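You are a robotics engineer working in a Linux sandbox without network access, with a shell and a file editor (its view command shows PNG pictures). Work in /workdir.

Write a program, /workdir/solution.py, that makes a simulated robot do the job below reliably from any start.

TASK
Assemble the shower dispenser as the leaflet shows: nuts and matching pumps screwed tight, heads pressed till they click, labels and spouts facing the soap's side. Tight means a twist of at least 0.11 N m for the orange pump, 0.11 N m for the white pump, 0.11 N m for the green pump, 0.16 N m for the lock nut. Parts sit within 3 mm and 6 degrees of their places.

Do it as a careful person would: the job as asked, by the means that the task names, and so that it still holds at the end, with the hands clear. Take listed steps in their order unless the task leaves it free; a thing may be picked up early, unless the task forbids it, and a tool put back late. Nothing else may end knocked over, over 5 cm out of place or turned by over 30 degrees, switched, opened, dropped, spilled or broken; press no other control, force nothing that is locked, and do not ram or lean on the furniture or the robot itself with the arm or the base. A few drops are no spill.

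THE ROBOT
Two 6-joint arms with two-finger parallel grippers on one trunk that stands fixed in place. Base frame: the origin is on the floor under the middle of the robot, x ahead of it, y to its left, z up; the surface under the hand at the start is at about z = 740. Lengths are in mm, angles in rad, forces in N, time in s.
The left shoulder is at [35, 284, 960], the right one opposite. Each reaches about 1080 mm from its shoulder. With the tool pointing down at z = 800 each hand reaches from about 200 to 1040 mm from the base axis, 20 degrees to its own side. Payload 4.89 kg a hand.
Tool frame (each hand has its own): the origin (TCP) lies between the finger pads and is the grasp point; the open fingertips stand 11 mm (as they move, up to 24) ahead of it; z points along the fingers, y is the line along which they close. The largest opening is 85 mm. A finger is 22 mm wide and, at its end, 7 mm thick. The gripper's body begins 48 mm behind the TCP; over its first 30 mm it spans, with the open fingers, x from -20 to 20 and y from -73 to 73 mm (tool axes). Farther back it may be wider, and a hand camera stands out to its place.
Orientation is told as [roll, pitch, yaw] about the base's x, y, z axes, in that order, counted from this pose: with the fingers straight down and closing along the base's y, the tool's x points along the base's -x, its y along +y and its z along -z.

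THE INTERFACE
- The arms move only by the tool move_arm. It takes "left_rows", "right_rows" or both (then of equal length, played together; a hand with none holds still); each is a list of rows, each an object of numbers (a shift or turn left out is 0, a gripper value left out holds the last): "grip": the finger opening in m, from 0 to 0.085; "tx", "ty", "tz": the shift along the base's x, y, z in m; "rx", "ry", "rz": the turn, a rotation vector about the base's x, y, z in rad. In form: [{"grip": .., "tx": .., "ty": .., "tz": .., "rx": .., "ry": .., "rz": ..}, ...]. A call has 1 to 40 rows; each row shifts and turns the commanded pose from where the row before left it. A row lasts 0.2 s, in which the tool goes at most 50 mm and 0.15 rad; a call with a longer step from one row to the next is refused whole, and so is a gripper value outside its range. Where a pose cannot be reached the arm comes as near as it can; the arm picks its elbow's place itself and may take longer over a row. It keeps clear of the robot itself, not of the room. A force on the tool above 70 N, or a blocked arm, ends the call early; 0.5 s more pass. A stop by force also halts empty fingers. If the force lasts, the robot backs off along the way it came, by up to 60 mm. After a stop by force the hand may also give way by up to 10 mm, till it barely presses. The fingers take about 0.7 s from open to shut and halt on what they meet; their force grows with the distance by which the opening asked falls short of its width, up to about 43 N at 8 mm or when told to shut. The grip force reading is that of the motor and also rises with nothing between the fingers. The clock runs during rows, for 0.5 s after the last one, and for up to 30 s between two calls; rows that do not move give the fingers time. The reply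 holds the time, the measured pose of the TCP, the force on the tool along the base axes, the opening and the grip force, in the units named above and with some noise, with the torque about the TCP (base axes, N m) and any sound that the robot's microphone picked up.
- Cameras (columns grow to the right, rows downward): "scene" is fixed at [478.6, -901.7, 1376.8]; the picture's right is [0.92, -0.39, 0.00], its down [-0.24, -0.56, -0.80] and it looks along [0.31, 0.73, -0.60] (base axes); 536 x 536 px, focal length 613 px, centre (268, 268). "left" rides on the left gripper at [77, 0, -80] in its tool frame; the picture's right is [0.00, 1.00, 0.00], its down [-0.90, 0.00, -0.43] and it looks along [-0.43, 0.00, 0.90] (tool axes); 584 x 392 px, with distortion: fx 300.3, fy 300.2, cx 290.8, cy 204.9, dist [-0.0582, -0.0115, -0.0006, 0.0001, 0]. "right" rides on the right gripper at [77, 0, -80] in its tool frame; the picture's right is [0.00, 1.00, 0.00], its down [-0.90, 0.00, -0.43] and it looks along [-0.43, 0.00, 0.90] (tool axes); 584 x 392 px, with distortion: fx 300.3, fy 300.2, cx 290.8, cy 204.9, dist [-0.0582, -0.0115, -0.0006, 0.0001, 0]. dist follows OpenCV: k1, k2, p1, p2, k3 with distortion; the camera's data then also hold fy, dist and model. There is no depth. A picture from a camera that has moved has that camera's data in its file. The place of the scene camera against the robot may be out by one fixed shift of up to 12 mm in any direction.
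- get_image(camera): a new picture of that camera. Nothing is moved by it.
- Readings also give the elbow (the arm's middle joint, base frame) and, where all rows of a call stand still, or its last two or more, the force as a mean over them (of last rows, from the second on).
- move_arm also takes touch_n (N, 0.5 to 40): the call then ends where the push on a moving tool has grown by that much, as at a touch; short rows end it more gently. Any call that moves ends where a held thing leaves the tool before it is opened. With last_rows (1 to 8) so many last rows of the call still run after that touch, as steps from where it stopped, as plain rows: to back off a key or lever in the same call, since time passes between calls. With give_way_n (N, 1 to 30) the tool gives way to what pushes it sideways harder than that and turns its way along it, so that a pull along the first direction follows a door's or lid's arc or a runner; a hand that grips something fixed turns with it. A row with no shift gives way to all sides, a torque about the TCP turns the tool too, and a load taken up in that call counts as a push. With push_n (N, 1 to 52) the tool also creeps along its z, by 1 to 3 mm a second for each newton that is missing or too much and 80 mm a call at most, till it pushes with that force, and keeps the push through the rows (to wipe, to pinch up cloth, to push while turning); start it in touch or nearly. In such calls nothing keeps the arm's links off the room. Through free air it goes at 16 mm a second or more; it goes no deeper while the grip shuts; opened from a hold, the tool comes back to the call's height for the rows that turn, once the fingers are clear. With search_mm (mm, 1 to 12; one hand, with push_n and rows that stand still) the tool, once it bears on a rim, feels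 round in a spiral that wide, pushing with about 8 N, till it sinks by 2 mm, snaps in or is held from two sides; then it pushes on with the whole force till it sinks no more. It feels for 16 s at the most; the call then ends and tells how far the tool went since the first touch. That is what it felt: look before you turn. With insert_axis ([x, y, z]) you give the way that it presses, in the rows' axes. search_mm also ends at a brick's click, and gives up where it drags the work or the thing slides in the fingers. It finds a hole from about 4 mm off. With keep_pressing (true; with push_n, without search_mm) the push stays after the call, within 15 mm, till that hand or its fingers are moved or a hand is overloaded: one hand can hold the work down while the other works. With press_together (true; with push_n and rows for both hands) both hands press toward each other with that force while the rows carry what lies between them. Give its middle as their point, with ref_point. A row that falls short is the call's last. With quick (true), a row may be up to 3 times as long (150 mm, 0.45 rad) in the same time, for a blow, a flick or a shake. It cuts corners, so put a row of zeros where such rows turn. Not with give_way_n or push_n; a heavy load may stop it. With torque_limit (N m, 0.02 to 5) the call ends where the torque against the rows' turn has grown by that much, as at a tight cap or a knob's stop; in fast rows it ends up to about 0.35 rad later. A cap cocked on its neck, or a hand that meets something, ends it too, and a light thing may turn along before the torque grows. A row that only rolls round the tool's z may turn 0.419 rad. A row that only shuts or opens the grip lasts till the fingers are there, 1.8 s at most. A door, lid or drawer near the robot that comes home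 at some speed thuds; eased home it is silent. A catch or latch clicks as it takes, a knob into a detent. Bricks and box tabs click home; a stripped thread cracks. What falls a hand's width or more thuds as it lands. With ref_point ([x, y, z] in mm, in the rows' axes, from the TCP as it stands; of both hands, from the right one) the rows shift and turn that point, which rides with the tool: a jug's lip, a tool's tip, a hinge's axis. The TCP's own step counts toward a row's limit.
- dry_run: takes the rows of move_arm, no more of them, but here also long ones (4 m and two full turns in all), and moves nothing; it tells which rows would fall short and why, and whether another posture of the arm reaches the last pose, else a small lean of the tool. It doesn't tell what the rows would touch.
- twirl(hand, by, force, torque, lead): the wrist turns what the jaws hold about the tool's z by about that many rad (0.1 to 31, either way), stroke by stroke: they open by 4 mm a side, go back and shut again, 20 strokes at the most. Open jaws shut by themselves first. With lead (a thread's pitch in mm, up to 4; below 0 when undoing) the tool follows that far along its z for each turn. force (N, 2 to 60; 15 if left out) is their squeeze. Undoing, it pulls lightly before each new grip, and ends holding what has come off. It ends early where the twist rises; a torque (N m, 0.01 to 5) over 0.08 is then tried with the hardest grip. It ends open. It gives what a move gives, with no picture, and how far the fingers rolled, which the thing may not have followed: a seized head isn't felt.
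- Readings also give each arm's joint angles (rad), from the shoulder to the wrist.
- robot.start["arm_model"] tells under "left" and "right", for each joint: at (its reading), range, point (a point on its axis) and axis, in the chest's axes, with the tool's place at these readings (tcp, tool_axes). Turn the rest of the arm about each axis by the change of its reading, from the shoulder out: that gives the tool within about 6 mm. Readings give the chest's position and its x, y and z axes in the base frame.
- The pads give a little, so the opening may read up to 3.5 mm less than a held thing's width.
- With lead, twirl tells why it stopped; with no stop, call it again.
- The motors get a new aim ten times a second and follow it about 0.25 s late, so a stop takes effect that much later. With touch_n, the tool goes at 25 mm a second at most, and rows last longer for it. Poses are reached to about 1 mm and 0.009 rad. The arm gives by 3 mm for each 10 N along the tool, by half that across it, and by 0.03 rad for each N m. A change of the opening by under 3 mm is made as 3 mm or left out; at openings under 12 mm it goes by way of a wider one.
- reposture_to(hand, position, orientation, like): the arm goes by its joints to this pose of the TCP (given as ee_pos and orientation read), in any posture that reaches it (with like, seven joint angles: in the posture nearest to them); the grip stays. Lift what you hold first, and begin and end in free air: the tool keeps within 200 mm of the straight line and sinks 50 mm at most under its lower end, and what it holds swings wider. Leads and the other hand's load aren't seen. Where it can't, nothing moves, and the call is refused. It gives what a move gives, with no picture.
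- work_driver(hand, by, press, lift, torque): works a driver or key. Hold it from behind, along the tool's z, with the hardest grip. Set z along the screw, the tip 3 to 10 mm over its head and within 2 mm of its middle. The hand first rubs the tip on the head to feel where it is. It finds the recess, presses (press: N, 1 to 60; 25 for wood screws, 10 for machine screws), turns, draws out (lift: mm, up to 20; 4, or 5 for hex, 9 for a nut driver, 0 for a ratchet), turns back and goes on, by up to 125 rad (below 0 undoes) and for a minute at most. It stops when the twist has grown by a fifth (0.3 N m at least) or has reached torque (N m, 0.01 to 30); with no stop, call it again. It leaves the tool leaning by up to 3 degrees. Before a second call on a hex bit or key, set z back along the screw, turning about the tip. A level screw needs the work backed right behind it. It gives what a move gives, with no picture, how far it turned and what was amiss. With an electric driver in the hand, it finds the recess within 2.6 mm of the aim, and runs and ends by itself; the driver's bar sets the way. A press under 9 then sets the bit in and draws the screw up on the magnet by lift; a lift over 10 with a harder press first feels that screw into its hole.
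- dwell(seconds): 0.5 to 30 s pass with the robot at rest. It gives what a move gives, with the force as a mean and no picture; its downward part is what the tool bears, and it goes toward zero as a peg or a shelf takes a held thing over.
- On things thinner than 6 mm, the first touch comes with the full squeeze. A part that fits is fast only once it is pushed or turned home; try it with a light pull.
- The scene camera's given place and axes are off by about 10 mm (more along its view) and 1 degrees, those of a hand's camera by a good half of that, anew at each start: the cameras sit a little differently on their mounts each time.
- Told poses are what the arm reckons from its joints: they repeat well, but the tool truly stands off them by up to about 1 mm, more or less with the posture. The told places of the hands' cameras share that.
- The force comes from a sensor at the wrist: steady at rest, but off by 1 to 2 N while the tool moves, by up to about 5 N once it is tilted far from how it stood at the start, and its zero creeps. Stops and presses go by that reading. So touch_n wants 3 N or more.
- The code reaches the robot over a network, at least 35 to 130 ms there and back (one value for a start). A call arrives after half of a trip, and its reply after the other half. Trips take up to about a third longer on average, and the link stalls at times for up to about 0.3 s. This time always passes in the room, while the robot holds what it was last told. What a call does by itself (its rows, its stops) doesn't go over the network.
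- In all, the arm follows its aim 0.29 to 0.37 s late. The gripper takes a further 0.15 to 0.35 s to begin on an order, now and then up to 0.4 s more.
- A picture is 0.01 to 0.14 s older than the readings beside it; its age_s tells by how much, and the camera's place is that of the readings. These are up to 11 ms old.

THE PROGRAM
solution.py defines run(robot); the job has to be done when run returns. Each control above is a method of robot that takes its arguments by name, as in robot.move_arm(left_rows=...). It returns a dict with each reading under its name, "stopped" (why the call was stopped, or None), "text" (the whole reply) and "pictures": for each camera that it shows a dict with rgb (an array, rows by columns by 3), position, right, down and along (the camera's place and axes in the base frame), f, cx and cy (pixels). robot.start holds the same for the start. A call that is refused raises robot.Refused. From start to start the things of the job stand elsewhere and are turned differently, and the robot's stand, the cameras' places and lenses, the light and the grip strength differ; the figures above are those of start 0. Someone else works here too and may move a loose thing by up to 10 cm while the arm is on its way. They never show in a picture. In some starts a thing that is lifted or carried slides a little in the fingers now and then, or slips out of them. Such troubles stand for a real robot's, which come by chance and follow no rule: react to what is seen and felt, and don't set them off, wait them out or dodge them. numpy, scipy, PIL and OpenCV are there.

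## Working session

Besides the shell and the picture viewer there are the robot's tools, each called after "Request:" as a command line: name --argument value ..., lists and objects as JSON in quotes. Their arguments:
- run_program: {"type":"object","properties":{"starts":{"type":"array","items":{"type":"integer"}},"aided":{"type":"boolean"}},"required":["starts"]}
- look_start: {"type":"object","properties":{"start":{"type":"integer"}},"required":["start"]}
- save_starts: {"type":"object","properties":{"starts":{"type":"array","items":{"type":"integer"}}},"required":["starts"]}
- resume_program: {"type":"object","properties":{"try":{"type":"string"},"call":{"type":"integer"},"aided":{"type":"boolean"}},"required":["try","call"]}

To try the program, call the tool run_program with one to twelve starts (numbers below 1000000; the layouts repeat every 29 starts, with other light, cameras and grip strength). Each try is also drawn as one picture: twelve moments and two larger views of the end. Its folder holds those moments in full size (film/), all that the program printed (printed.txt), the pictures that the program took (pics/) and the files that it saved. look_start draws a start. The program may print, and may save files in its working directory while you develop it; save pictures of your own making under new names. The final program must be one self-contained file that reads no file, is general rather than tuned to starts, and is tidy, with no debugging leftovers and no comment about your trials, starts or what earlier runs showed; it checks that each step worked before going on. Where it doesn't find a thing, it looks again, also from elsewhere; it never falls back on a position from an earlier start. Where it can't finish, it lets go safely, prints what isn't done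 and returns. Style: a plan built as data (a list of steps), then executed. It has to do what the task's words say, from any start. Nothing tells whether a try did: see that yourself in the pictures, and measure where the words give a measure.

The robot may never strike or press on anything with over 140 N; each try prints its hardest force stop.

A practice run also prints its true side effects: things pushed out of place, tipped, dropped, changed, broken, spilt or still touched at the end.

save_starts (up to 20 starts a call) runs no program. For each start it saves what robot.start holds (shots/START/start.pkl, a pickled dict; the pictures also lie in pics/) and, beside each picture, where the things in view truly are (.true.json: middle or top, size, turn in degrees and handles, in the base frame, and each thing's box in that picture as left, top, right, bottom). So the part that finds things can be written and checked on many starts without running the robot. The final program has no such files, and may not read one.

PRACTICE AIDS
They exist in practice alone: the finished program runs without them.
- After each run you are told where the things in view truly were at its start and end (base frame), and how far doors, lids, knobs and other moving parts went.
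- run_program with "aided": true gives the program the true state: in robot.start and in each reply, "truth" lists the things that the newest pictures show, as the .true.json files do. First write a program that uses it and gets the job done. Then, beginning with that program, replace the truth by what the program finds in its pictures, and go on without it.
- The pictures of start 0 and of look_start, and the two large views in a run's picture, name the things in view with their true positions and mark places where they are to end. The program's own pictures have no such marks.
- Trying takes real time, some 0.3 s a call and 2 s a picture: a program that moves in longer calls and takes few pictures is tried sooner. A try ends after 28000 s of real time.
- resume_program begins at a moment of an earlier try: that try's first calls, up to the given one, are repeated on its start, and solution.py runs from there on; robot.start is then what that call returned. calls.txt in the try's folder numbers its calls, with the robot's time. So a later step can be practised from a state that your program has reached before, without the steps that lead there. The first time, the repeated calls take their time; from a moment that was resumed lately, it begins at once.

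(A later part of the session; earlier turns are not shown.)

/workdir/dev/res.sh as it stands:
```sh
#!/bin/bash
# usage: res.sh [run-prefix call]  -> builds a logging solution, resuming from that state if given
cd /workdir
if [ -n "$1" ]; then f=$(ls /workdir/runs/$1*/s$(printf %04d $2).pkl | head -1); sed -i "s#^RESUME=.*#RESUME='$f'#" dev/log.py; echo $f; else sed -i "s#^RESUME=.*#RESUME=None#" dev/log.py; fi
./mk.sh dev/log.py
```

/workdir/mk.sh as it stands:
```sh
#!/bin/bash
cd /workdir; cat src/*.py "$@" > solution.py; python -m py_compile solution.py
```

```bash
cd /workdir; cat src/k_job.py
```

```text
# ---------------------------------------------------------------- moving and looking

def note(*words):
    pass


# Poses from which a hand looks over its half of the table: x, y outward from that half's middle, z, yaw, pitch.
TOUR = ((700, 200, 1040, 0, 0), (820, 180, 1040, 0, -0.15), (720, 0, 1040, 0.8, 0), (620, 0, 1000, 0, -0.35),
        (740, 0, 1060, 0, 0.3), (700, -200, 1040, 0, 0), (800, -200, 1040, -0.3, -0.15), (720, 0, 1040, -0.8, 0),
        (780, 0, 1010, -1.7, 0), (880, -200, 1040, -2.45, 0), (900, -20, 1040, -2.45, 0), (900, 170, 1040, -2.45, 0))
HALVES = {"left": 150.0, "right": -360.0}
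LABELLED = 0.65  # the evidence above which a side bears the label


class Lookout:
    """Moves the hands about and keeps track of where things are."""

    def __init__(self, robot):
        link = Link(robot)
        self.hands = [Hand(link, name) for name in HANDS]
        self.world = World([Thing(KINDS[name]) for name in INVENTORY])
        self.tours = 0

    def park(self, hand):
        goal = tool_pose(430, hand.side * 560, 1120)
        if distance(hand.pose, goal) > 20:
            path = route(self.world, hand, goal)
            if not path:
                raise Failed("the hand has no way back")
            hand.move(path)

    def visit(self, hand, goals, opening=None, room=8.0):
        """Goes to the first of these poses to which there is a clear path. Tells if there was one."""
        for goal in goals:
            path = route(self.world, hand, goal, opening or 0.0, room)
            if path:
                self.park(self.hands[hand is self.hands[0]])
                hand.move(path, opening)
                return True
        return False

    def travel(self, hand, goal, opening=None):
        if not self.visit(hand, [goal], opening, room=-1.0):
            raise Failed("there is no clear path")

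    def look_down(self, hand, point, near, opening=None):
        """A view from straight above the point, the hand turned as in the pose `near`; none if it can't get there."""
        if hand.load and hand.load.thing.kind.labelled and tilts_of(near) > 0.3:
            return []  # an open bottle stays upright
        heading = np.arctan2(near[1, 1], near[0, 1]) - np.pi / 2
        over = tool_pose(*point, heading) @ shift(x=-CAMERA[0])
        goals = [hand.arm.within_reach(shift(z=up) @ over) for up in (80, 120, 160, 200)]
        return [hand.look()] if self.visit(hand, goals, opening) else []

    def look_at(self, hands, point, outward):
        """A view of a point on a face that looks this way; none if none of these hands gets there."""
        poses = vantages(self.world, point, outward)
        return next(([hand.look()] for hand in hands if self.visit(hand, poses)), [])

    def tour(self):
        """Views of the whole table, each time from other places. The first tour calibrates the cameras."""
        views, swing = [], np.sin(2.0 * self.tours)
        for hand in self.hands[::-1]:
            own = []
            for x, y, z, yaw, pitch in TOUR:
                pose = tool_pose(x, HALVES[hand.name] + hand.side * y + 60 * swing, z, hand.side * yaw + 0.3 * swing, pitch)
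                if self.visit(hand, [hand.arm.within_reach(shift(z=up) @ pose) for up in (0, 50)], OPEN):
                    own.append(hand.look())
            if not own:
                continue
            if not self.tours:
                hand.mount = calibrate(own)
                for view in own:
                    view.remount(hand.mount)
            wood = table_colour(own)
            for view in own:
                view.wood = wood
            views += own
        self.tours += 1
        return views

    def survey(self):
        """Looks over the table, and finds what is lost or no longer where it was."""
        world, views = self.world, self.tour()
        for thing in [thing for thing in world.placed() if thing.seat is None and thing.kind.name in INVENTORY]:
            others = world.bodies(thing)
            pose, share = thing.kind.fit(thing.pose, nearest(views, thing.kind.shape, thing.pose, others), 2.0, others)
            note("verify", thing.kind.name, (pose - thing.pose)[:3, 3].round(1), round(share, 2))
            if share > thing.kind.clear - 0.1:
                world.place(thing, pose)
            else:
                world.lose(thing)
        lost = [thing for thing in world.things if thing.pose is None and thing.seat is None]
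        self.find(lost, views)
        if any(thing.pose is None for thing in lost):
            views += self.tour()
            self.find(lost, views)
        for thing in lost:
            note("found", thing.kind.name, thing.pose is not None and (thing.pose[:3, 3].round(1), round(np.degrees(yaw_of(thing.pose)))))
            if thing.kind.labelled and thing.pose is not None:
                self.find_label(thing, views)

    def find(self, lost, views):
        world = self.world
        finder = Finder(views, world)
        finder.find([thing for thing in lost if thing is world.rack])
        if world.rack.pose is None:
            return
        if not world.table:
            finder.find(world.named("bar"))
            world.wall, world.side = finder.bounds()
            world.things += [Thing(KINDS["bar rest"], shift(*bar.pose[:2, 3], TABLE) @ turn(z=yaw_of(bar.pose)))
                             for bar in world.named("bar") if bar.pose is not None]
        finder.find(lost, [(step.part, world.rack.pose @ step.seat) for step in PLAN])
        world.table = world.table or [thing.pose[:2, 3] for thing in world.placed()]

    def find_label(self, bottle, views):
        """Turns the bottle's frame so that its label is toward -y."""
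        bodies = self.world.bodies(bottle)
        evidence = label_evidence(bottle, views, bodies)
        for side in np.flatnonzero(np.isnan(evidence)):
            if np.isnan(evidence).sum() > 1 and not (evidence > LABELLED).any():
                face = bottle.pose @ turn(z=side * np.pi / 2)
                views = views + self.look_at(self.hands[::-1], carry(face, (0, -25, 50)), -face[:3, 1])
                evidence = label_evidence(bottle, views, bodies)
        note("label", bottle.kind.name, evidence.round(2))
        bottle.pose = bottle.pose @ turn(z=np.nan_to_num(evidence, nan=LABELLED).argmax() * np.pi / 2)

    def measure(self, thing, views, reach=4.0):
        """Fits the thing to these close views. It must be there in the newest one that would show it."""
        kind, others = thing.kind, self.world.bodies(thing)
        views = [view for view in views if in_sight(view, trace(view, kind.shape, thing.pose)[0], others).sum() > 30]
        if views:
            pose = kind.fit(thing.pose, views, reach, others)[0]
            share = kind.fit(pose, views[-1:], 0.5, others)[1]
            note("measure", kind.name, len(views), (pose - thing.pose)[:3, 3].round(2), rotation_between(thing.pose, pose).round(3), round(share, 2))
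            if share < kind.clear - 0.25:
                raise Failed(f"the {kind.name} is not where it was")
            self.world.place(thing, pose)


# ---------------------------------------------------------------- taking things and setting them down

class Handler(Lookout):
    """Takes things from the table and puts them back."""

    pull = 0  # how far the rack is about to be drawn toward the robot

    def close_in(self, thing, hand, grasp):
        """Shuts the fingers on the thing. Returns the tool's pose that was meant."""
        views = self.look_down(hand, thing.top, thing.pose @ grasp.pose, grasp.wide)
        self.travel(hand, thing.pose @ grasp.pose @ shift(z=-STANDOFF), grasp.wide)
        self.measure(thing if thing.seat is None else self.world.rack, views + [hand.look()])
        goal = thing.pose @ grasp.pose
        hand.move(line(hand.aim, goal @ shift(z=-STANDOFF / 2)))
        if hand.feel(goal, 8) and distance(hand.pose, goal) > 2.5:
            hand.snags.append(hand.pose)
            raise Failed(f"the fingers met something on their way round the {thing.kind.name}")
        hand.grip(grasp.width - 10)
        note("gripped", thing.kind.name, hand.opening, hand.force, (inverse(goal) @ hand.pose)[:3, 3].round(2))
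        if hand.opening < grasp.width - 5:
            self.world.lose(thing)
        if abs(hand.opening - grasp.width + 1) > 4:
            raise Failed(f"the fingers missed the {thing.kind.name}")
        return goal

    def take(self, thing, way):
        hand, grasp = way.hand, way.grasp
        note("take", thing.kind.name, hand.name, "tilts", tilts_of(thing.pose @ grasp.pose).round(2), tilts_of(way.goal @ grasp.pose).round(2), "width", grasp.width, "to", way.goal[:3, 3].round())
        off = inverse(self.close_in(thing, hand, grasp)) @ hand.pose
        hold = inverse(grasp.pose @ shift(x=off[0, 3], z=off[2, 3]) @ turn(y=off[0, 2]))
        hand.load = Load(thing, grasp, hold, hand.look())
        rise = RISE if thing.seat is None else thing.kind.entry
        self.world.lose(thing)
        hand.move([hand.arm.within_reach(pose) for pose in line(hand.aim, shift(z=rise) @ hand.aim, 8)], rest=0)

    def withdraw(self, hand, opening):
        """Opens the fingers and draws them straight back."""
        hand.load = None
        hand.grip(opening)
        hand.move([hand.arm.within_reach(pose) for pose in line(hand.aim, hand.aim @ shift(z=-STANDOFF), 15)])

    def set_down(self, hand, pose):
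        load = hand.load
        self.travel(hand, hand.arm.within_reach(shift(z=RISE) @ pose @ inverse(load.hold)))
        hand.look()
        hand.move(line(hand.aim, shift(z=RISE - 5) @ pose @ inverse(load.hold)))
        sag = max((pose @ inverse(load.hold) - pose @ inverse(load.first_hold))[2, 3], 0)
        hand.feel(shift(z=-3 - sag) @ pose @ inverse(load.hold), 4, 3)
        load.thing.pose = pose
        self.withdraw(hand, load.grasp.loose)

    def clear(self, things, depth=0):
        """Sets these things aside."""
        if things is None or depth > 2:
            raise Failed("there is no room for the hand")
        for thing in things:
            self.set_aside(thing, self.free(thing, depth + 1))

    def free(self, thing, depth=0):
        """The costs of taking the thing, once what hinders that has been set aside."""
        def costs(world):
            return taking_costs(world, self.hands, thing)

        self.clear(hinderers(self.world, thing, thing.middle, costs), depth)
        return costs(self.world)

    def way_aside(self, thing, taking, onward=None):
        way = stopover(self.world.changed(more=self.foreseen(self.pull)), self.hands, thing, taking, onward)
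        if way is None:
            raise Failed(f"there is no place to set the {thing.kind.name} down")
        return way

    def set_aside(self, thing, taking, onward=None):
        way = self.way_aside(thing, taking, onward)
        self.take(thing, way)
        self.set_down(way.hand, way.goal)

    def put_back(self, hand):
        """Sets what the hand holds down where it lay, or, if that has been tried, on a free spot."""
        load = hand.load
        pose, load.origin = load.origin, None
        if pose is None:
            held = [[other is hand and grasp is load.grasp for grasp in load.thing.kind.grasps] for other in self.hands]
            pose = self.way_aside(load.thing, np.where(held, 0, np.inf)).goal
        self.set_down(hand, pose)

    def foreseen(self, pull):
        """The rack along its way if it is drawn this far, and then the plan's parts as they will stand."""
        rack = self.world.rack
        way = line(rack.pose, shift(x=-pull) @ rack.pose)
        return ([Thing(rack.kind, pose, shift()) for pose in way]
                + [Thing(KINDS[step.part], way[-1] @ step.seat, step.seat) for step in PLAN if step.action != "draw"])

    def fetch(self, name, seat):
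        """Takes a part of this name so that it can be seated, by way of a stopover if need be."""
        world, hands = self.world, self.hands
        for _ in range(4):
            askew = world.at(name, seat)
            parts = [askew] if askew else [thing for thing in world.loose() if thing.kind.name == name]
            if not parts or world.rack.pose is None:
                raise Failed(f"no {name} or no rack is in sight")
            goal = world.rack.pose @ seat

            def seating(world):
                return seating_costs(world, hands, parts[0], goal)

            self.clear(hinderers(world, parts[0], goal[:3, 3], seating))
            onward = seating(world.changed(without=parts))
            takings = {thing: taking_costs(world, hands, thing) for thing in parts}
            thing = min(parts, key=lambda part: ((takings[part] + onward).min(), takings[part].min()))
            taking = self.free(thing)
            way = cheapest(hands, thing, taking + seating_costs(world, hands, thing, goal), alike(thing.kind, goal))
            if way:
                self.take(thing, way)
                return way
            self.set_aside(thing, taking, onward.min(0))
        raise Failed(f"the {name} can't be taken to its seat")

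    def empty_hands(self):
        """Puts back what the hands hold, and draws them out from between the things."""
        for hand in self.hands:
            if hand.load:
                self.put_back(hand)
            elif hand.pose[2, 3] < TABLE + TALLEST + FAR:
                self.withdraw(hand, hand.opening + 8)


# ---------------------------------------------------------------- the plan

@dataclass(eq=False)
class Step:
    action: str  # a method of Job
    part: str
    seat: np.ndarray  # the part's pose in the rack's frame when the step is done
    lead: float = 0.0  # of its thread
    torque: float = 0.0
    play: float = 4.0  # how far to the side the part may show; all but the soap are guided by their seats

    def __str__(self):
        return f"{self.action} the {self.part} at x = {self.seat[0, 3]:.0f} mm of the rack"


POCKETS = tuple(zip(COLOURS, (-PITCH, 0.0, PITCH)))
PLAN = (*(Step("lay", colour + " bottle", shift(x, 0, FLOOR)) for colour, x in POCKETS),
        Step("lay", "bar", shift(0, 0, FLOOR + SHOULDER)),
        Step("draw", "white bottle", shift(0, 0, FLOOR)),
        *(Step("screw", "nut", shift(x, 0, NUT_SEAT), lead=1.0, torque=0.22) for x in (-POST, POST)),
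        *(Step("screw", colour + " pump", shift(x, 0, PUMP_SEAT), lead=3.6, torque=0.16) for colour, x in POCKETS),
        *(Step("press", "head", shift(x, 0, HEAD_SEAT)) for _, x in POCKETS),
        Step("lay", "dish", shift(0, TRAY, FLOOR)),
        Step("lay", "soap", shift(0, TRAY, SOAP_SEAT), play=2.0))
ATTEMPTS = 8
HEIGHT_PLAY = 3.6  # how far above or below its seat a part may show
MOST_PULL = 98  # how far the rack may be drawn toward the robot
SLACK = 5  # how far the hand goes before the rack follows


class Job(Handler):
    """Carries out the plan's steps."""

    def make_room(self):
        """Sets aside what lies in the rack's way, and what the growing dispenser would hem in."""
        world, hands = self.world, self.hands
        if world.rack.pose is None:
            raise Failed("the rack is not in sight")
        foreseen = self.foreseen(self.pull)
        for thing in world.loose():
            last = max(number for number, part in enumerate(foreseen) if part.kind is thing.kind)
            bare = world.changed(without=world.loose(), more=[thing])
            swept = self.pull and World(foreseen).gaps(carry_spheres(thing.pose, thing.kind.shape.spheres))[0] < 6
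            hemmed = not possible(taking_costs(bare.changed(more=foreseen[:last]), hands, thing))
            if swept or hemmed and possible(taking_costs(bare, hands, thing)):
                self.set_aside(thing, self.free(thing))

    def buildable(self, pull):
        """Whether a hand gets to every open seat if the rack is drawn this far."""
        world = self.world
        built = world.changed(without=[thing for thing in world.things if thing.kind.grasps or thing is world.rack])
        for part in self.foreseen(pull):
            if part.kind.grasps and not world.at(part.kind.name, part.seat):
                if not possible(seating_costs(built, self.hands, part, part.pose)):
                    return False
            built.things.append(part)
        return True

    def draw(self, step):
        """If some seats are out of reach, draws the rack toward the robot by a part that stands in it."""
        world = self.world
        self.pull = next((pull for pull in range(0, MOST_PULL, 7) if self.buildable(pull - 7)), 0)
        note("pull", self.pull)
        if self.pull:
            self.make_room()
            thing = world.at(step.part, step.seat)
            way = cheapest(self.hands, thing, grasp_costs(world, self.hands, thing, [thing.pose], 0, 0.3, 0.6), [thing.pose])
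            if way is None:
                raise Failed("the rack can't be drawn nearer")
            start = self.close_in(thing, way.hand, way.grasp)
            way.hand.move(line(start, shift(x=-self.pull - SLACK) @ start, 4))
            world.place(world.rack, shift(x=-self.pull) @ world.rack.pose)
            self.pull = 0
            self.withdraw(way.hand, way.grasp.loose)
            self.measure(world.rack, [way.hand.look()])
            self.make_room()

    def bring(self, step):
        """Holds the step's part over its seat; one that slid on the way is taken anew. Returns way and views."""
        kind = KINDS[step.part]
        for regrips in range(3, -1, -1):
            way = self.fetch(step.part, step.seat)
            hand, load = way.hand, way.hand.load
            views = self.look_down(hand, way.goal[:3, 3] + UP * 10, way.goal @ inverse(load.hold))
            if not (load.slid and regrips):
                self.travel(hand, hand.arm.within_reach(shift(z=kind.perch + kind.entry) @ way.goal @ inverse(load.hold)))
                views.append(hand.look())
            if not (load.slid and regrips):
                return way, views
            self.put_back(hand)

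    def insert(self, step):
        """Sets the step's part on its seat, or on its thread or stem. Returns the way; the fingers still hold it."""
        world, kind = self.world, KINDS[step.part]
        way, views = self.bring(step)
        hand, load, known = way.hand, way.hand.load, world.rack.pose
        seat = shift(*step.seat[:3, 3]) @ turn(z=yaw_of(inverse(known) @ way.goal))
        self.measure(world.rack, views, 2.0)
        if distance(world.rack.pose, known) > 1.7:  # the load hides too much, and the fit has caught on other edges
            world.place(world.rack, known)
        home = world.rack.pose @ seat
        if kind.mate:
            home, share = fit_edges(kind.mate, home, views, (1, 1, 0, 0, 0, 0))
            note("mate", (home - world.rack.pose @ seat)[:3, 3].round(2), round(share, 2))
        goal, before = home @ inverse(load.hold), np.inf
        above = shift(z=kind.perch + kind.entry) @ goal
        hand.move(line(hand.aim, above, 10))
        while True:
            hand.feel(shift(z=goal[2, 3] - 3 - hand.aim[2, 3]) @ hand.aim, 4, 3)
            note("lowered", (hand.pose - goal)[:3, 3].round(2))
            height = hand.pose[2, 3] - goal[2, 3]
            if height < kind.perch + max(kind.drop, 3):
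                world.mount(load.thing, shift(z=np.clip(height, 0, kind.perch)) @ inverse(world.rack.pose) @ home)
                hand.load = None
                return way
            if height > before - 2:
                hand.move(line(hand.aim, shift(z=above[2, 3] - hand.aim[2, 3]) @ hand.aim, 10))
                raise Failed(f"the {step.part} does not go in")
            before = height
            hand.search(8, 3)

    def hold_upright(self, step):
        """Gets the step's part onto its thread or stem, and the fingers round it from straight above."""
        world = self.world
        if not world.at(step.part, step.seat):
            way = self.insert(step)
            if tilts_of(way.hand.pose) < 0.03:
                return way
            self.withdraw(way.hand, way.grasp.loose)
        thing = world.at(step.part, step.seat)
        way = upright_way(world, self.hands, thing)
        if way is None:
            raise Failed(f"the {step.part} can't be gripped from above")
        world.mount(thing, inverse(world.rack.pose) @ way.goal)
        self.close_in(thing, way.hand, way.grasp)
        way.hand.feel(shift(z=-9) @ way.hand.aim, 4, 2)
        return way

    def inspect(self, step, way):
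        """Lets go of the step's part and checks, also from the front, that it sits on its seat."""
        world, hand, kind = self.world, way.hand, KINDS[step.part]
        thing, rack = world.at(step.part, step.seat), world.rack
        self.withdraw(hand, way.grasp.loose)
        front = carry(rack.pose @ step.seat, (0, kind.shape.low[1] - 3, kind.shape.high[2]))
        views = [hand.look()] + self.look_at([hand], front, -rack.pose[:3, 1])
        self.measure(rack, views, 2.0)
        spread, others = (1.5, 1.5, 2.5, 0.01, 0.01, max(0.05, 2 * kind.swivel) * (kind.turns < 3)), world.bodies(thing)
        home = shift(z=step.seat[2, 3] - thing.seat[2, 3]) @ thing.pose
        pose, share = max((fit_edges(kind.shape, shift(z=up) @ home, views, spread, others) for up in {0, kind.perch}),
                          key=lambda fit: fit[1])
        if abs(pose - home)[2, 3] < HEIGHT_PLAY:
            pose = fit_edges(kind.shape, home, views, np.multiply(spread, (1, 1, 0, 0, 0, 1)), others)[0]
        world.mount(thing, inverse(rack.pose) @ shift(*pose[:3, 3]) @ turn(z=yaw_of(pose)))
        note("inspect", step.part, len(views), (thing.seat - step.seat)[:3, 3].round(2), rotation_between(home, pose).round(3), round(share, 2))
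        if share < kind.clear - 0.3:
            world.lose(thing)
            raise Failed(f"the {step.part} is not on its seat")
        if kind.labelled and label_evidence(thing, views, others)[0] < LABELLED / 2:
            self.find_label(thing, views)
            world.mount(thing, inverse(rack.pose) @ thing.pose)
        x, y, z = (thing.seat - step.seat)[:3, 3]
        askew = wrap(kind.turns * yaw_of(thing.seat)) / kind.turns if kind.turns < 3 else 0
        if np.hypot(x, y) > step.play or abs(z) > 1 or abs(askew) > 0.085:
            raise Failed(f"the {step.part} does not sit right")

    def lay(self, step):
        self.inspect(step, self.insert(step))

    def screw(self, step):
        way = self.hold_upright(step)
        hand, home = way.hand, (self.world.rack.pose @ step.seat @ way.grasp.pose)[2, 3]
        for _ in range(6):
            left = (hand.pose[2, 3] - home) / step.lead * 2 * np.pi
            stopped = hand.twirl(float(np.clip(left + 2, 6, 31)), step.torque, step.lead * bool(left > -2))
            note("twirled", round(hand.pose[2, 3] - home, 2))
            if stopped:
                break
        self.inspect(step, way)
        if "torque" not in str(stopped):
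            raise Failed(f"the {step.part} is not screwed tight")

    def press(self, step):
        way = self.hold_upright(step)
        hand, askew = way.hand, yaw_of(self.world.at(step.part, step.seat).seat)
        if abs(askew) > 0.03:
            hand.roll(askew, 0.05)
        above = shift(z=20) @ hand.pose
        if not hand.click():
            self.withdraw(hand, way.grasp.loose)
            hand.grip(0)
            hand.move(line(hand.aim, above, 10))
            hand.feel(shift(z=-20) @ above, 4, 2)
            hand.click()
        self.inspect(step, way)

    def attempt(self, action, *arguments):
        """Does this, and after a mishap looks round and does it again."""
        for number in range(ATTEMPTS):
            try:
                if number:
                    self.empty_hands()
                    self.survey()
                return action(*arguments)
            except Failed as failure:
                print(f"Mishap: {failure}")
        raise Failed("too many mishaps")

    def leave(self):
        """Lets go of everything and takes the hands out of the way."""
        for action in (self.empty_hands, *(partial(self.park, hand) for hand in self.hands)):
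            try:
                action()
            except Failed as failure:
                print(f"Mishap: {failure}")


def run(robot):
    job, steps = Job(robot), list(PLAN)
    try:
        job.survey()
        job.attempt(job.make_room)
        while steps:
            job.attempt(getattr(job, steps[0].action), steps[0])
            steps.pop(0)
    except Exception as failure:
        print(f"Giving up ({failure}). Not done: {'; '.join(map(str, steps))}")
    job.leave()
```

```bash
cd /workdir; dev/res.sh; cat dev/log.py; tail -5 solution.py; grep -n "Mishap\|Giving" runs/032_start343/printed.txt | head; df -h /workdir | tail -1
```

```text
import pickle,time,os
np.set_printoptions(suppress=True,linewidth=200,precision=2,legacy='1.25')
RESUME=None
_S={'n':0}
def note(*w): print(f"[{_S['n']} {_S['job'].hands[0].link.readings['time_s']:.0f}s]",*w,flush=True)
_call=Link.call
def call(self,control,**a):
    _S['n']+=1
    r=_call(self,control,**a)
    if control not in('move_arm','get_image') or r.get('heard') or (r.get('stopped') and 'touch_n' not in a):
        h=a.get('hand') or [k for k in a if k.endswith('_rows')][0][:-5]
        note(control,{k:v for k,v in a.items() if not k.endswith('_rows')},'->',r[h+'_ee_pos'],r[h+'_orientation'],r[h+'_gripper_width'],{k:r[k] for k in ('heard','fingers rolled','strokes','stopped') if r.get(k)})
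    if control=='get_image': self.pic=r['pictures'][a['camera']]
    return r
Link.call=call
_look=Hand.look
def look(self):
    v=_look(self);p=dict(self.link.pic);p['rgb']=cv2.imencode('.png',p['rgb'])[1]
    th=[(t.kind.name,t.pose) for t in _S['job'].world.placed()]+([(self.load.thing.kind.name,self.pose@self.load.hold)] if self.load else [])
    pickle.dump(dict(pic=p,tool=self.pose,opening=self.opening,mount=self.mount,hand=self.name,things=th),open(f"v{_S['n']:04d}.pkl",'wb'))
    return v
Hand.look=look
_init=Lookout.__init__
def init(self,robot):
    global PLAN_FROM
    _S['job']=self
    if RESUME:
        st=pickle.load(open(RESUME,'rb'));robot.start.setdefault('arm_model',st['model']);_S['n']=st['n']
    _init(self,robot)
    if RESUME:
        self.world=World([Thing(KINDS[n],p,s) for n,p,s in st['things']],st['table'],st['wall'],st['side']);self.tours=st['tours'];_S['skip']=st['done']
        for h,m in zip(self.hands,st['mounts']): h.mount=m
        real=self.survey
        def once(): self.survey=real
        self.survey=once
Lookout.__init__=init
_attempt=Job.attempt
def attempt(self,action,*a):
    _S['done']=_S.get('done',0)+1
    if _S['done']<=_S.get('skip',0): return
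    W=self.world
    pickle.dump(dict(things=[(t.kind.name,t.pose,t.seat) for t in W.things],mounts=[h.mount for h in self.hands],wall=W.wall,side=W.side,table=W.table,tours=self.tours,n=_S['n'],done=_S['done']-1,model=self.hands[0].link.readings['arm_model']),open(f"s{_S['n']:04d}.pkl",'wb'))
    note('=====',action.__name__,*a)
    return _attempt(self,action,*a)
Job.attempt=attempt
_run=run
def run(robot):
    import contextlib,sys
    class T:
        def write(s,x):
            f.write(x);f.flush()
            if x.startswith(('Mishap','Giving','Not ','Done')): out.write(f"[{_S['n']}] {x}\n")
        def flush(s): pass
    out=sys.stdout;f=open('log.txt','w');t0=time.time()
    with contextlib.redirect_stdout(T()): _run(robot)
    print(f"calls {_S['n']}, real {time.time()-t0:.0f}s, cpu {time.process_time():.0f}s")
            if x.startswith(('Mishap','Giving','Not ','Done')): out.write(f"[{_S['n']}] {x}\n")
        def flush(s): pass
    out=sys.stdout;f=open('log.txt','w');t0=time.time()
    with contextlib.redirect_stdout(T()): _run(robot)
    print(f"calls {_S['n']}, real {time.time()-t0:.0f}s, cpu {time.process_time():.0f}s")
2:[85] Mishap: the held thing left the tool
3:[213] Mishap: the white bottle slipped out of the fingers
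4:[314] Mishap: no white bottle or no rack is in sight
6:[384] Giving up (). Not done: lay the white bottle at x = 0 mm of the rack; lay the green bottle at x = 72 mm of the rack; lay the bar at x = 0 mm of the rack; draw the white bottle at x = 0 mm of the rack; screw the nut at x = -126 mm of the rack; screw the nut at x = 126 mm of the rack; screw the orange pump at x = -72 mm of the rack; screw the white pump at x = 0 mm of the rack; screw the green pump at x = 72 mm of the rack; press the head at x = -72 mm of the rack; press the head at x = 0 mm of the rack; press the head at x = 72 mm of the rack; lay the dish at x = 0 mm of the rack; lay the soap at x = 0 mm of the rack
/dev/vda        252G  9.9G   72G  13% /
```

```bash
cd /workdir; cut -c1-230 runs/032_start343/log.txt | sed -n 1,200p | grep -v "verify\|found" | tail -70
```

```text
[136 304s]   guess white bottle [994. 337. 766.] 0.28 0.26
[136 304s]   guess white bottle [989. 321. 765.] 0.28 0.25
[136 304s]   tumble white bottle [794.  36. 747.] [ 0.   -0.01  1.  ] 0.67 [0.49, 0.34]
[186 431s]   guess white bottle [985. 373. 762.] 0.33 0.27
[186 431s]   guess white bottle [991. 367. 767.] 0.31 0.21
[186 431s]   guess white bottle [974. 366. 763.] 0.28 0.21
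[186 431s]   guess white bottle [ 967. -443.  762.] 0.28 0.49
[186 431s]   guess white bottle [998. 331. 769.] 0.28 0.28
[186 431s]   guess white bottle [995. 380. 767.] 0.28 0.37
[186 431s]   tumble white bottle [795.  35. 747.] [-0.01  0.    1.  ] 0.71 [0.49, 0.39]
[186 431s]   guess white bottle [985. 373. 762.] 0.33 0.27
[186 431s]   guess white bottle [991. 367. 767.] 0.31 0.21
[186 431s]   guess white bottle [974. 366. 763.] 0.28 0.21
[186 431s]   guess white bottle [ 967. -443.  762.] 0.28 0.49
[186 431s]   guess white bottle [998. 331. 769.] 0.28 0.28
[186 431s]   guess white bottle [995. 380. 767.] 0.28 0.37
[186 431s]   tumble white bottle [795.  35. 747.] [-0.01  0.    1.  ] 0.71 [0.49, 0.39]
[186 431s] label white bottle [1.2  0.12 0.71 0.3 ]
[186 431s] take white bottle right tilts 0.01 0.0 width 47.4 to [794.  35. 746.]
[191 479s] measure white bottle 2 [-0.71  0.65 -0.97] [0.01 0.   0.01] 0.82
[193 483s] feel None [ 0.12 -0.15  0.59] [ 0.1 -0.3  0.6]
[194 484s] gripped white bottle 46.4 [0.5 0.1 1.1] [ 0.24 -0.02 -0.89]
[198 490s]   seen white bottle [-0.25  0.71 14.73] [-0. -0.  0.] 0.88 apart 7.18 SLID
[200 493s]   seen white bottle [-0.61  1.02 14.4 ] [-0. -0.  0.] 0.86 apart 7.1 SLID
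[202 497s] feel stopped in row 10 (right hand): the force on the tool change [-0.23  0.41 17.4 ] [-0.4  0.  -1.1]
[204 501s] take white bottle right tilts 0.01 0.0 width 47.4 to [794.  35. 746.]
[208 507s] measure white bottle 2 [ 0.62  0.47 -0.01] [0. 0. 0.] 0.76
[210 511s] feel None [-0.17 -0.14 -0.29] [-0.1  0.   0.1]
[211 513s] gripped white bottle 46.4 [ 0.1 -0.1  0.9] [ 0.13  0.17 -0.01]
[213 515s] move_arm {} -> [794.4, 35.2, 868.3] [-0.002, -0.009, 1.576] 37.2 {'stopped': 'stopped in row 4 (right hand): the held thing left the tool; the commanded pose is now the measured one'}
Mishap: the white bottle slipped out of the fingers
[264 613s]   guess white bottle [ 967. -442.  760.] 0.3 0.57
[264 613s]   guess white bottle [992. 370. 764.] 0.29 0.32
[264 613s]   guess white bottle [ 965. -424.  764.] 0.29 0.22
[264 613s]   guess white bottle [ 541. -493.  763.] 0.27 0.28
[264 613s]   guess white bottle [ 544. -480.  761.] 0.27 0.3
[264 613s]   guess white bottle [996. 348. 772.] 0.27 0.29
[264 613s]   tumble white bottle [794.  34. 747.] [0.   0.01 1.  ] 0.69 [0.57, 0.46]
[264 613s]   guess white bottle [ 967. -442.  760.] 0.3 0.57
[264 613s]   guess white bottle [992. 370. 764.] 0.29 0.32
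[264 613s]   guess white bottle [ 965. -424.  764.] 0.29 0.22
[264 613s]   guess white bottle [ 541. -493.  763.] 0.27 0.28
[264 613s]   guess white bottle [ 544. -480.  761.] 0.27 0.3
[264 613s]   guess white bottle [996. 348. 772.] 0.27 0.29
[264 613s]   tumble white bottle [794.  34. 747.] [0.   0.01 1.  ] 0.69 [0.57, 0.46]
[314 741s]   guess white bottle [996. 372. 771.] 0.32 0.36
[314 741s]   guess white bottle [993. 367. 765.] 0.31 0.24
[314 741s]   guess white bottle [ 967. -443.  762.] 0.3 0.53
[314 741s]   guess white bottle [973. 367. 762.] 0.28 0.18
[314 741s]   guess white bottle [ 968. -442.  759.] 0.28 0.47
[314 741s]   guess white bottle [997. 331. 769.] 0.28 0.26
[314 741s]   tumble white bottle [794.  34. 747.] [-0.01  0.01  1.  ] 0.64 [0.53, 0.38]
[314 741s]   guess white bottle [996. 372. 771.] 0.32 0.36
[314 741s]   guess white bottle [993. 367. 765.] 0.31 0.24
[314 741s]   guess white bottle [ 967. -443.  762.] 0.3 0.53
[314 741s]   guess white bottle [973. 367. 762.] 0.28 0.18
[314 741s]   guess white bottle [ 968. -442.  759.] 0.28 0.47
[314 741s]   guess white bottle [997. 331. 769.] 0.28 0.26
[314 741s]   tumble white bottle [794.  34. 747.] [-0.01  0.01  1.  ] 0.64 [0.53, 0.38]
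Mishap: no white bottle or no rack is in sight
[364 868s]   guess white bottle [995. 369. 769.] 0.31 0.32
[364 868s]   guess white bottle [ 967. -444.  763.] 0.3 0.51
[364 868s]   guess white bottle [992. 350. 764.] 0.28 0.23
[364 868s]   guess white bottle [ 968. -422.  766.] 0.28 0.31
[364 868s]   guess white bottle [995. 371. 764.] 0.27 0.31
[364 868s]   guess white bottle [992. 332. 765.] 0.27 0.29
[364 868s]   tumble white bottle [794.  34. 747.] [-0.  0.  1.] 0.75 [0.51, 0.47]
[364 868s]   guess white bottle [995. 369. 769.] 0.31 0.32
[364 868s]   guess white bottle [ 967. -444.  763.] 0.3 0.51
[364 868s]   guess white bottle [992. 350. 764.] 0.28 0.23
```

```bash
cd /workdir; cut -c1-230 runs/032_start343/log.txt | grep -v "verify\|found\|guess" | head -90; cat src/h_hand.py
```

```text
[50 98s] label orange bottle [0.   1.38 0.   0.06]
[50 98s] label green bottle [0.   0.02 1.28 0.02]
[50 98s] label white bottle [-0.01 -0.    1.62  0.04]
[50 98s] ===== make_room
[50 98s] ===== lay lay the orange bottle at x = -72 mm of the rack
[50 98s] take orange bottle right tilts 0.26 0.26 width 47.4 to [795. 107. 746.]
[55 144s] measure orange bottle 2 [ 0.31 -0.21  0.  ] [0.   0.   0.01] 0.92
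[57 148s] feel None [ 0.85 -0.38  0.01] [-0.7 -0.5 -0.3]
[58 149s] gripped orange bottle 46.4 [-0.5  0.6  1. ] [-0.5   0.36 -0.19]
[62 159s]   seen orange bottle [ 0.1   0.58 -0.28] [-0.    0.01  0.  ] 0.86 apart 0.35 
[64 162s]   seen orange bottle [-0.12  0.54 -0.38] [-0.01 -0.    0.  ] 0.82 apart 0.24 
[64 162s] measure rack 2 [-0.57  0.35  0.  ] [ 0.  0. -0.] 0.92
[66 170s] feel stopped in row 26 (right hand): the force on the tool change [ 0.41 -0.21  3.  ] [ 0.3  0.3 -2.1]
[66 170s] lowered [ 0.59 -0.34  0.  ]
[71 178s] measure rack 2 [ 0.21 -0.17  0.  ] [ 0.  0. -0.] 0.87
[71 178s] inspect orange bottle 2 [0.1 0.2 0. ] [0.   0.   0.01] 0.91
[71 178s] ===== lay lay the white bottle at x = 0 mm of the rack
[71 178s] take white bottle right tilts 0.0 0.0 width 47.4 to [794.  35. 746.]
[75 187s] measure white bottle 2 [0.77 0.13 0.  ] [0. 0. 0.] 0.86
[77 191s] feel None [ 0.04 -0.03  0.26] [ 0.1  0.3 -0.2]
[78 193s] gripped white bottle 46.4 [-0.3  0.   1.3] [-0.02 -0.04 -0.46]
[82 201s]   seen white bottle [-0.29  0.13  0.12] [-0. -0. -0.] 0.87 apart 0.1 
[82 201s] measure rack 1 [-0.12  0.09  0.  ] [ 0.  0. -0.] 0.9
[84 205s] DROP white bottle [794.8  35.3 910. ] 2 37
Done: dropped white bottle [795.  35. 910.]
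Mishap: the held thing left the tool
[136 304s]   tumble white bottle [794.  36. 747.] [ 0.   -0.01  1.  ] 0.67 [0.49, 0.34]
[136 304s]   tumble white bottle [794.  36. 747.] [ 0.   -0.01  1.  ] 0.67 [0.49, 0.34]
[186 431s]   tumble white bottle [795.  35. 747.] [-0.01  0.    1.  ] 0.71 [0.49, 0.39]
[186 431s]   tumble white bottle [795.  35. 747.] [-0.01  0.    1.  ] 0.71 [0.49, 0.39]
[186 431s] label white bottle [1.2  0.12 0.71 0.3 ]
[186 431s] take white bottle right tilts 0.01 0.0 width 47.4 to [794.  35. 746.]
[191 479s] measure white bottle 2 [-0.71  0.65 -0.97] [0.01 0.   0.01] 0.82
[193 483s] feel None [ 0.12 -0.15  0.59] [ 0.1 -0.3  0.6]
[194 484s] gripped white bottle 46.4 [0.5 0.1 1.1] [ 0.24 -0.02 -0.89]
[198 490s]   seen white bottle [-0.25  0.71 14.73] [-0. -0.  0.] 0.88 apart 7.18 SLID
[200 493s]   seen white bottle [-0.61  1.02 14.4 ] [-0. -0.  0.] 0.86 apart 7.1 SLID
[202 497s] feel stopped in row 10 (right hand): the force on the tool change [-0.23  0.41 17.4 ] [-0.4  0.  -1.1]
[204 501s] take white bottle right tilts 0.01 0.0 width 47.4 to [794.  35. 746.]
[208 507s] measure white bottle 2 [ 0.62  0.47 -0.01] [0. 0. 0.] 0.76
[210 511s] feel None [-0.17 -0.14 -0.29] [-0.1  0.   0.1]
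[211 513s] gripped white bottle 46.4 [ 0.1 -0.1  0.9] [ 0.13  0.17 -0.01]
[213 515s] move_arm {} -> [794.4, 35.2, 868.3] [-0.002, -0.009, 1.576] 37.2 {'stopped': 'stopped in row 4 (right hand): the held thing left the tool; the commanded pose is now the measured one'}
Mishap: the white bottle slipped out of the fingers
[264 613s]   tumble white bottle [794.  34. 747.] [0.   0.01 1.  ] 0.69 [0.57, 0.46]
[264 613s]   tumble white bottle [794.  34. 747.] [0.   0.01 1.  ] 0.69 [0.57, 0.46]
[314 741s]   tumble white bottle [794.  34. 747.] [-0.01  0.01  1.  ] 0.64 [0.53, 0.38]
[314 741s]   tumble white bottle [794.  34. 747.] [-0.01  0.01  1.  ] 0.64 [0.53, 0.38]
Mishap: no white bottle or no rack is in sight
[364 868s]   tumble white bottle [794.  34. 747.] [-0.  0.  1.] 0.75 [0.51, 0.47]
[364 868s]   tumble white bottle [794.  34. 747.] [-0.  0.  1.] 0.75 [0.51, 0.47]
[364 868s] label white bottle [0.68 0.25 1.19 0.15]
[364 868s] take white bottle right tilts 0.0 0.0 width 47.4 to [795.  35. 746.]
[369 916s] measure white bottle 2 [ 0.06  1.2  -0.53] [ 0.01 -0.   -0.01] 0.84
[371 920s] feel None [-0.19  0.05  0.17] [0.1 0.4 0.6]
[372 921s] gripped white bottle 46.4 [0.2 0.2 1.8] [-0.05  0.19 -0.58]
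[376 926s]   seen white bottle [-0.34  0.3   0.4 ] [-0.  0.  0.] 0.84 apart 0.19 
[376 926s] measure rack 1 [-0.41  0.44  0.  ] [ 0.  0. -0.] 0.9
[378 934s] feel stopped in row 26 (right hand): the force on the tool change [ 0.06 -0.04  3.18] [ 0.3  0.2 -1.3]
[378 934s] lowered [0.08 0.11 0.18]
[383 943s] measure rack 2 [-0.08 -0.16  0.  ] [0. 0. 0.] 0.89
[383 943s] inspect white bottle 2 [ 0.43 -0.79  0.  ] [ 0.  0. -0.] 0.87
Done: step finished
Giving up (). Not done: lay the white bottle at x = 0 mm of the rack; lay the green bottle at x = 72 mm of the rack; lay the bar at x = 0 mm of the rack; draw the white bottle at x = 0 mm of the rack; screw the nut at x = -126 mm 


# ---------------------------------------------------------------- the hands

CAMERA = np.array([77.0, 0.0, -80.0])  # in the tool frame


def gripper_spheres(opening):
    """Spheres (x, y, z, radius) in the tool frame that cover fingers, knuckles, body and camera."""
    inner, tip = opening / 2, fingertip(opening)
    half = [(x * (0.85 if z < 5 else 1), inner + 3.5, tip - z, 3.6)
            for x in (-7.5, -2.5, 2.5, 7.5) for z in (3.6, 8.5, 15, 22, 29, 36)]
    half += [(0, inner + 7, tip - 14, 7), (0, inner + 8, tip - 24, 8), (0, inner + 10, tip - 34, 10),
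             (0, inner + 14, tip - 46, 17), (0, 45 + inner / 4, -64, 23), (0, 26, -68, 23), (0, 44, -90, 25)]
    middle = [(0, 0, -69, 22), (0, 0, -105, 44), (0, 0, -135, 44), (-42, 0, -104, 27), (-42, 0, -128, 27),
              (85, 0, -92, 30), (58, 0, -112, 20)]
    return np.array(half + [(x, -y, z, r) for x, y, z, r in half] + middle)


class Link:
    """The robot, with the newest value of each of its readings."""

    def __init__(self, robot):
        self.robot, self.readings = robot, dict(robot.start)

    def call(self, control, **arguments):
        try:
            reply = getattr(self.robot, control)(**arguments)
        except self.robot.Refused as refusal:
            raise Failed(f"{control} was refused: {refusal}") from refusal
        self.readings.update(reply)
        return reply


class Load:
    """A thing in the fingers."""

    def __init__(self, thing, grasp, hold, view):
        self.thing, self.grasp = thing, grasp
        self.origin = thing.pose if thing.seat is None else None  # where it lay on the table
        self.hold = self.first_hold = hold  # its pose in the tool frame
        self.first_seen = self.seen(view, hold)[0]
        self.slid = False

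    def seen(self, view, guess):
        """The pose in the tool frame at which the thing shows, and how well."""
        kind, frame = self.thing.kind, view.tool @ shift(z=fingertip(view.opening) - 6)
        pose, share = fit_edges(kind.shape, view.tool @ guess, [view], (2, 0.3, 2, 0.005, 0.05, kind.swivel), (), frame)
        return inverse(view.tool) @ pose, share

    def follow(self, view):
        """Notes a slide in the fingers, by comparing the thing with how it showed at first."""
        guess = view.tool @ self.hold @ inverse(self.first_hold) @ self.first_seen
        fits = {sag: self.seen(view, inverse(view.tool) @ shift(z=-sag) @ guess) for sag in range(0, 25, 6)}
        seen, share = fits[max(fits, key=lambda sag: fits[sag][1] - 0.15 * bool(sag))]
        apart = edges_apart(view, self.thing.kind.shape, view.tool @ self.first_seen, view.tool @ seen)
        self.slid = apart > self.thing.kind.shimmer or share < 0.45
        note("  seen", self.thing.kind.name, (seen - self.first_seen)[:3, 3].round(2), rotation_between(self.first_seen, seen).round(3), round(share, 2), "apart", round(apart, 2), "SLID" * bool(self.slid))
        self.hold = seen @ inverse(self.first_seen) @ self.first_hold if self.slid else self.first_hold


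class Hand:
    def __init__(self, link, name):
        self.link, self.name = link, name
        self.side = 1 if name == "left" else -1
        self.arm = Kinematics(link.readings["arm_model"][name], np.array(link.readings["chest position"]))
        self.mount = np.eye(4)  # the error of the camera's told place on the hand
        self.aim = self.pose  # the commanded pose, from which rows count
        self.load = None
        self.snags = []  # poses at which the arm met something

    @property
    def pose(self):
        pose = shift(*self.link.readings[self.name + "_ee_pos"])
        angles = self.link.readings[self.name + "_orientation"]
        pose[:3, :3] = Rotation.from_euler("xyz", angles).as_matrix() @ DOWN[:3, :3]
        return pose

    @property
    def opening(self):
        return float(np.clip(self.link.readings[self.name + "_gripper_width"], 0, 86))

    @property
    def force(self):
        return np.array(self.link.readings[self.name + "_wrist_force"])

    def spheres(self, poses, opening):
        """Spheres that cover hand and arm at each of these poses, and which poses are within reach."""
        poses = np.asarray(poses).reshape(-1, 4, 4)
        joints, fine = self.arm.joints(poses)
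        centres, radii = self.arm.bulk(joints)
        arm = np.concatenate([centres, np.broadcast_to(radii[:, None] + 8, (*centres.shape[:2], 1))], 2)
        return np.concatenate([carry_spheres(poses, gripper_spheres(opening)), arm], 1), fine

    def rows(self, rows, **options):
        """Plays these rows and returns the last reply, which tells if they were stopped."""
        for first in range(0, len(rows), 40):
            reply = self.link.call("move_arm", **{self.name + "_rows": rows[first:first + 40]}, **options)
            if reply["stopped"]:
                break
        astray = distance(self.aim, self.pose) > 3 or np.linalg.norm(rotation_between(self.aim, self.pose)) > 0.03
        if reply["stopped"] or astray:
            self.aim = self.pose
        load = self.load
        if load and ("left the tool" in str(reply["stopped"]) or self.opening < load.grasp.width - 7):
            load.thing.last, self.load = self.pose @ load.hold, None
            raise Failed(f"the {load.thing.kind.name} slipped out of the fingers")
        return reply

    def follow(self, poses, grip=None, rest=2, **options):
        """Goes through these poses, a row each, and stays for `rest` rows."""
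        rows = []
        for pose in poses:
            step = np.r_[(pose - self.aim)[:3, 3] / 1000, rotation_between(self.aim, pose)]
            rows.append(dict(zip(("tx", "ty", "tz", "rx", "ry", "rz"), step.tolist())))
            self.aim = pose
        rows += [{"tz": 0.0}] * rest
        if grip is not None:
            rows[0] = {**rows[0], "grip": grip / 1000}
        return self.rows(rows, **options)

    def move(self, poses, grip=None, rest=2):
        """Goes through these poses in free air."""
        reply = self.follow(poses, grip, rest)
        if reply["stopped"]:
            self.snags.append(self.pose)
            raise Failed(reply["stopped"])
        self.aim = between(self.aim, self.pose, 0.3)

    def feel(self, goal, force, step=5.0):
        """Goes straight toward the goal till something pushes back with that force. Tells if something did."""
        start = self.aim
        reply = self.follow(line(start, goal, step), rest=0, touch_n=force)
        if reply["stopped"] and "row's line" in reply["stopped"]:
            way = (goal - start)[:3, 3]
            self.aim = between(start, goal, (self.pose - start)[:3, 3] @ way / (way @ way))
        note("feel", reply["stopped"] and reply["stopped"][:60], (self.pose - goal)[:3, 3].round(2), self.force)
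        return bool(reply["stopped"])

    def search(self, force, width):
        """Feels round for an opening below the held thing and presses it in."""
        reply = self.rows([{"tz": 0.0}] * 3, push_n=force, search_mm=width, insert_axis=[0, 0, -1])
        note("search", [v for k, v in reply.items() if "first touch" in k], (reply["stopped"] or "")[30:70], self.force)
        self.aim = self.pose

    def twirl(self, by, torque, lead):
        """Screws what is between the fingers down. Returns why that stopped early, or None."""
        reply = self.link.call("twirl", hand=self.name, by=by, force=15, torque=torque, lead=lead)
        self.aim = self.pose
        return reply["stopped"]

    def roll(self, angle, torque):
        """Rolls the tool till it meets this torque."""
        self.follow(line(self.aim, self.aim @ turn(z=angle), angle=0.02), torque_limit=torque)

    def grip(self, opening):
        return self.rows([{"grip": min(opening, OPEN) / 1000}])

    def click(self):
        """Pushes harder and harder, unless the fingers slide. Tells if something snapped in."""
        start = self.pose
        for force in (15, 25, 35, 45, 52):
            heard = str(self.rows([{"tz": 0.0}] * 4, push_n=force).get("heard"))
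            note("push", force, self.pose[:3, 3], round(distance(start, self.pose), 1), self.force, heard)
            self.aim = self.pose
            if "snap" in heard or distance(start, self.pose) > 7:
                break
        return "snap" in heard

    def look(self):
        """A new view. A thing in the fingers is measured in it and then masked out."""
        picture = self.link.call("get_image", camera=self.name)["pictures"][self.name]
        view = View(picture, self.pose, self.opening, self.mount)
        if self.load:
            self.load.follow(view)
            view.free &= ~view.cover(self.load.thing.kind.shape.solids, view.tool @ self.load.hold)
        return view
```

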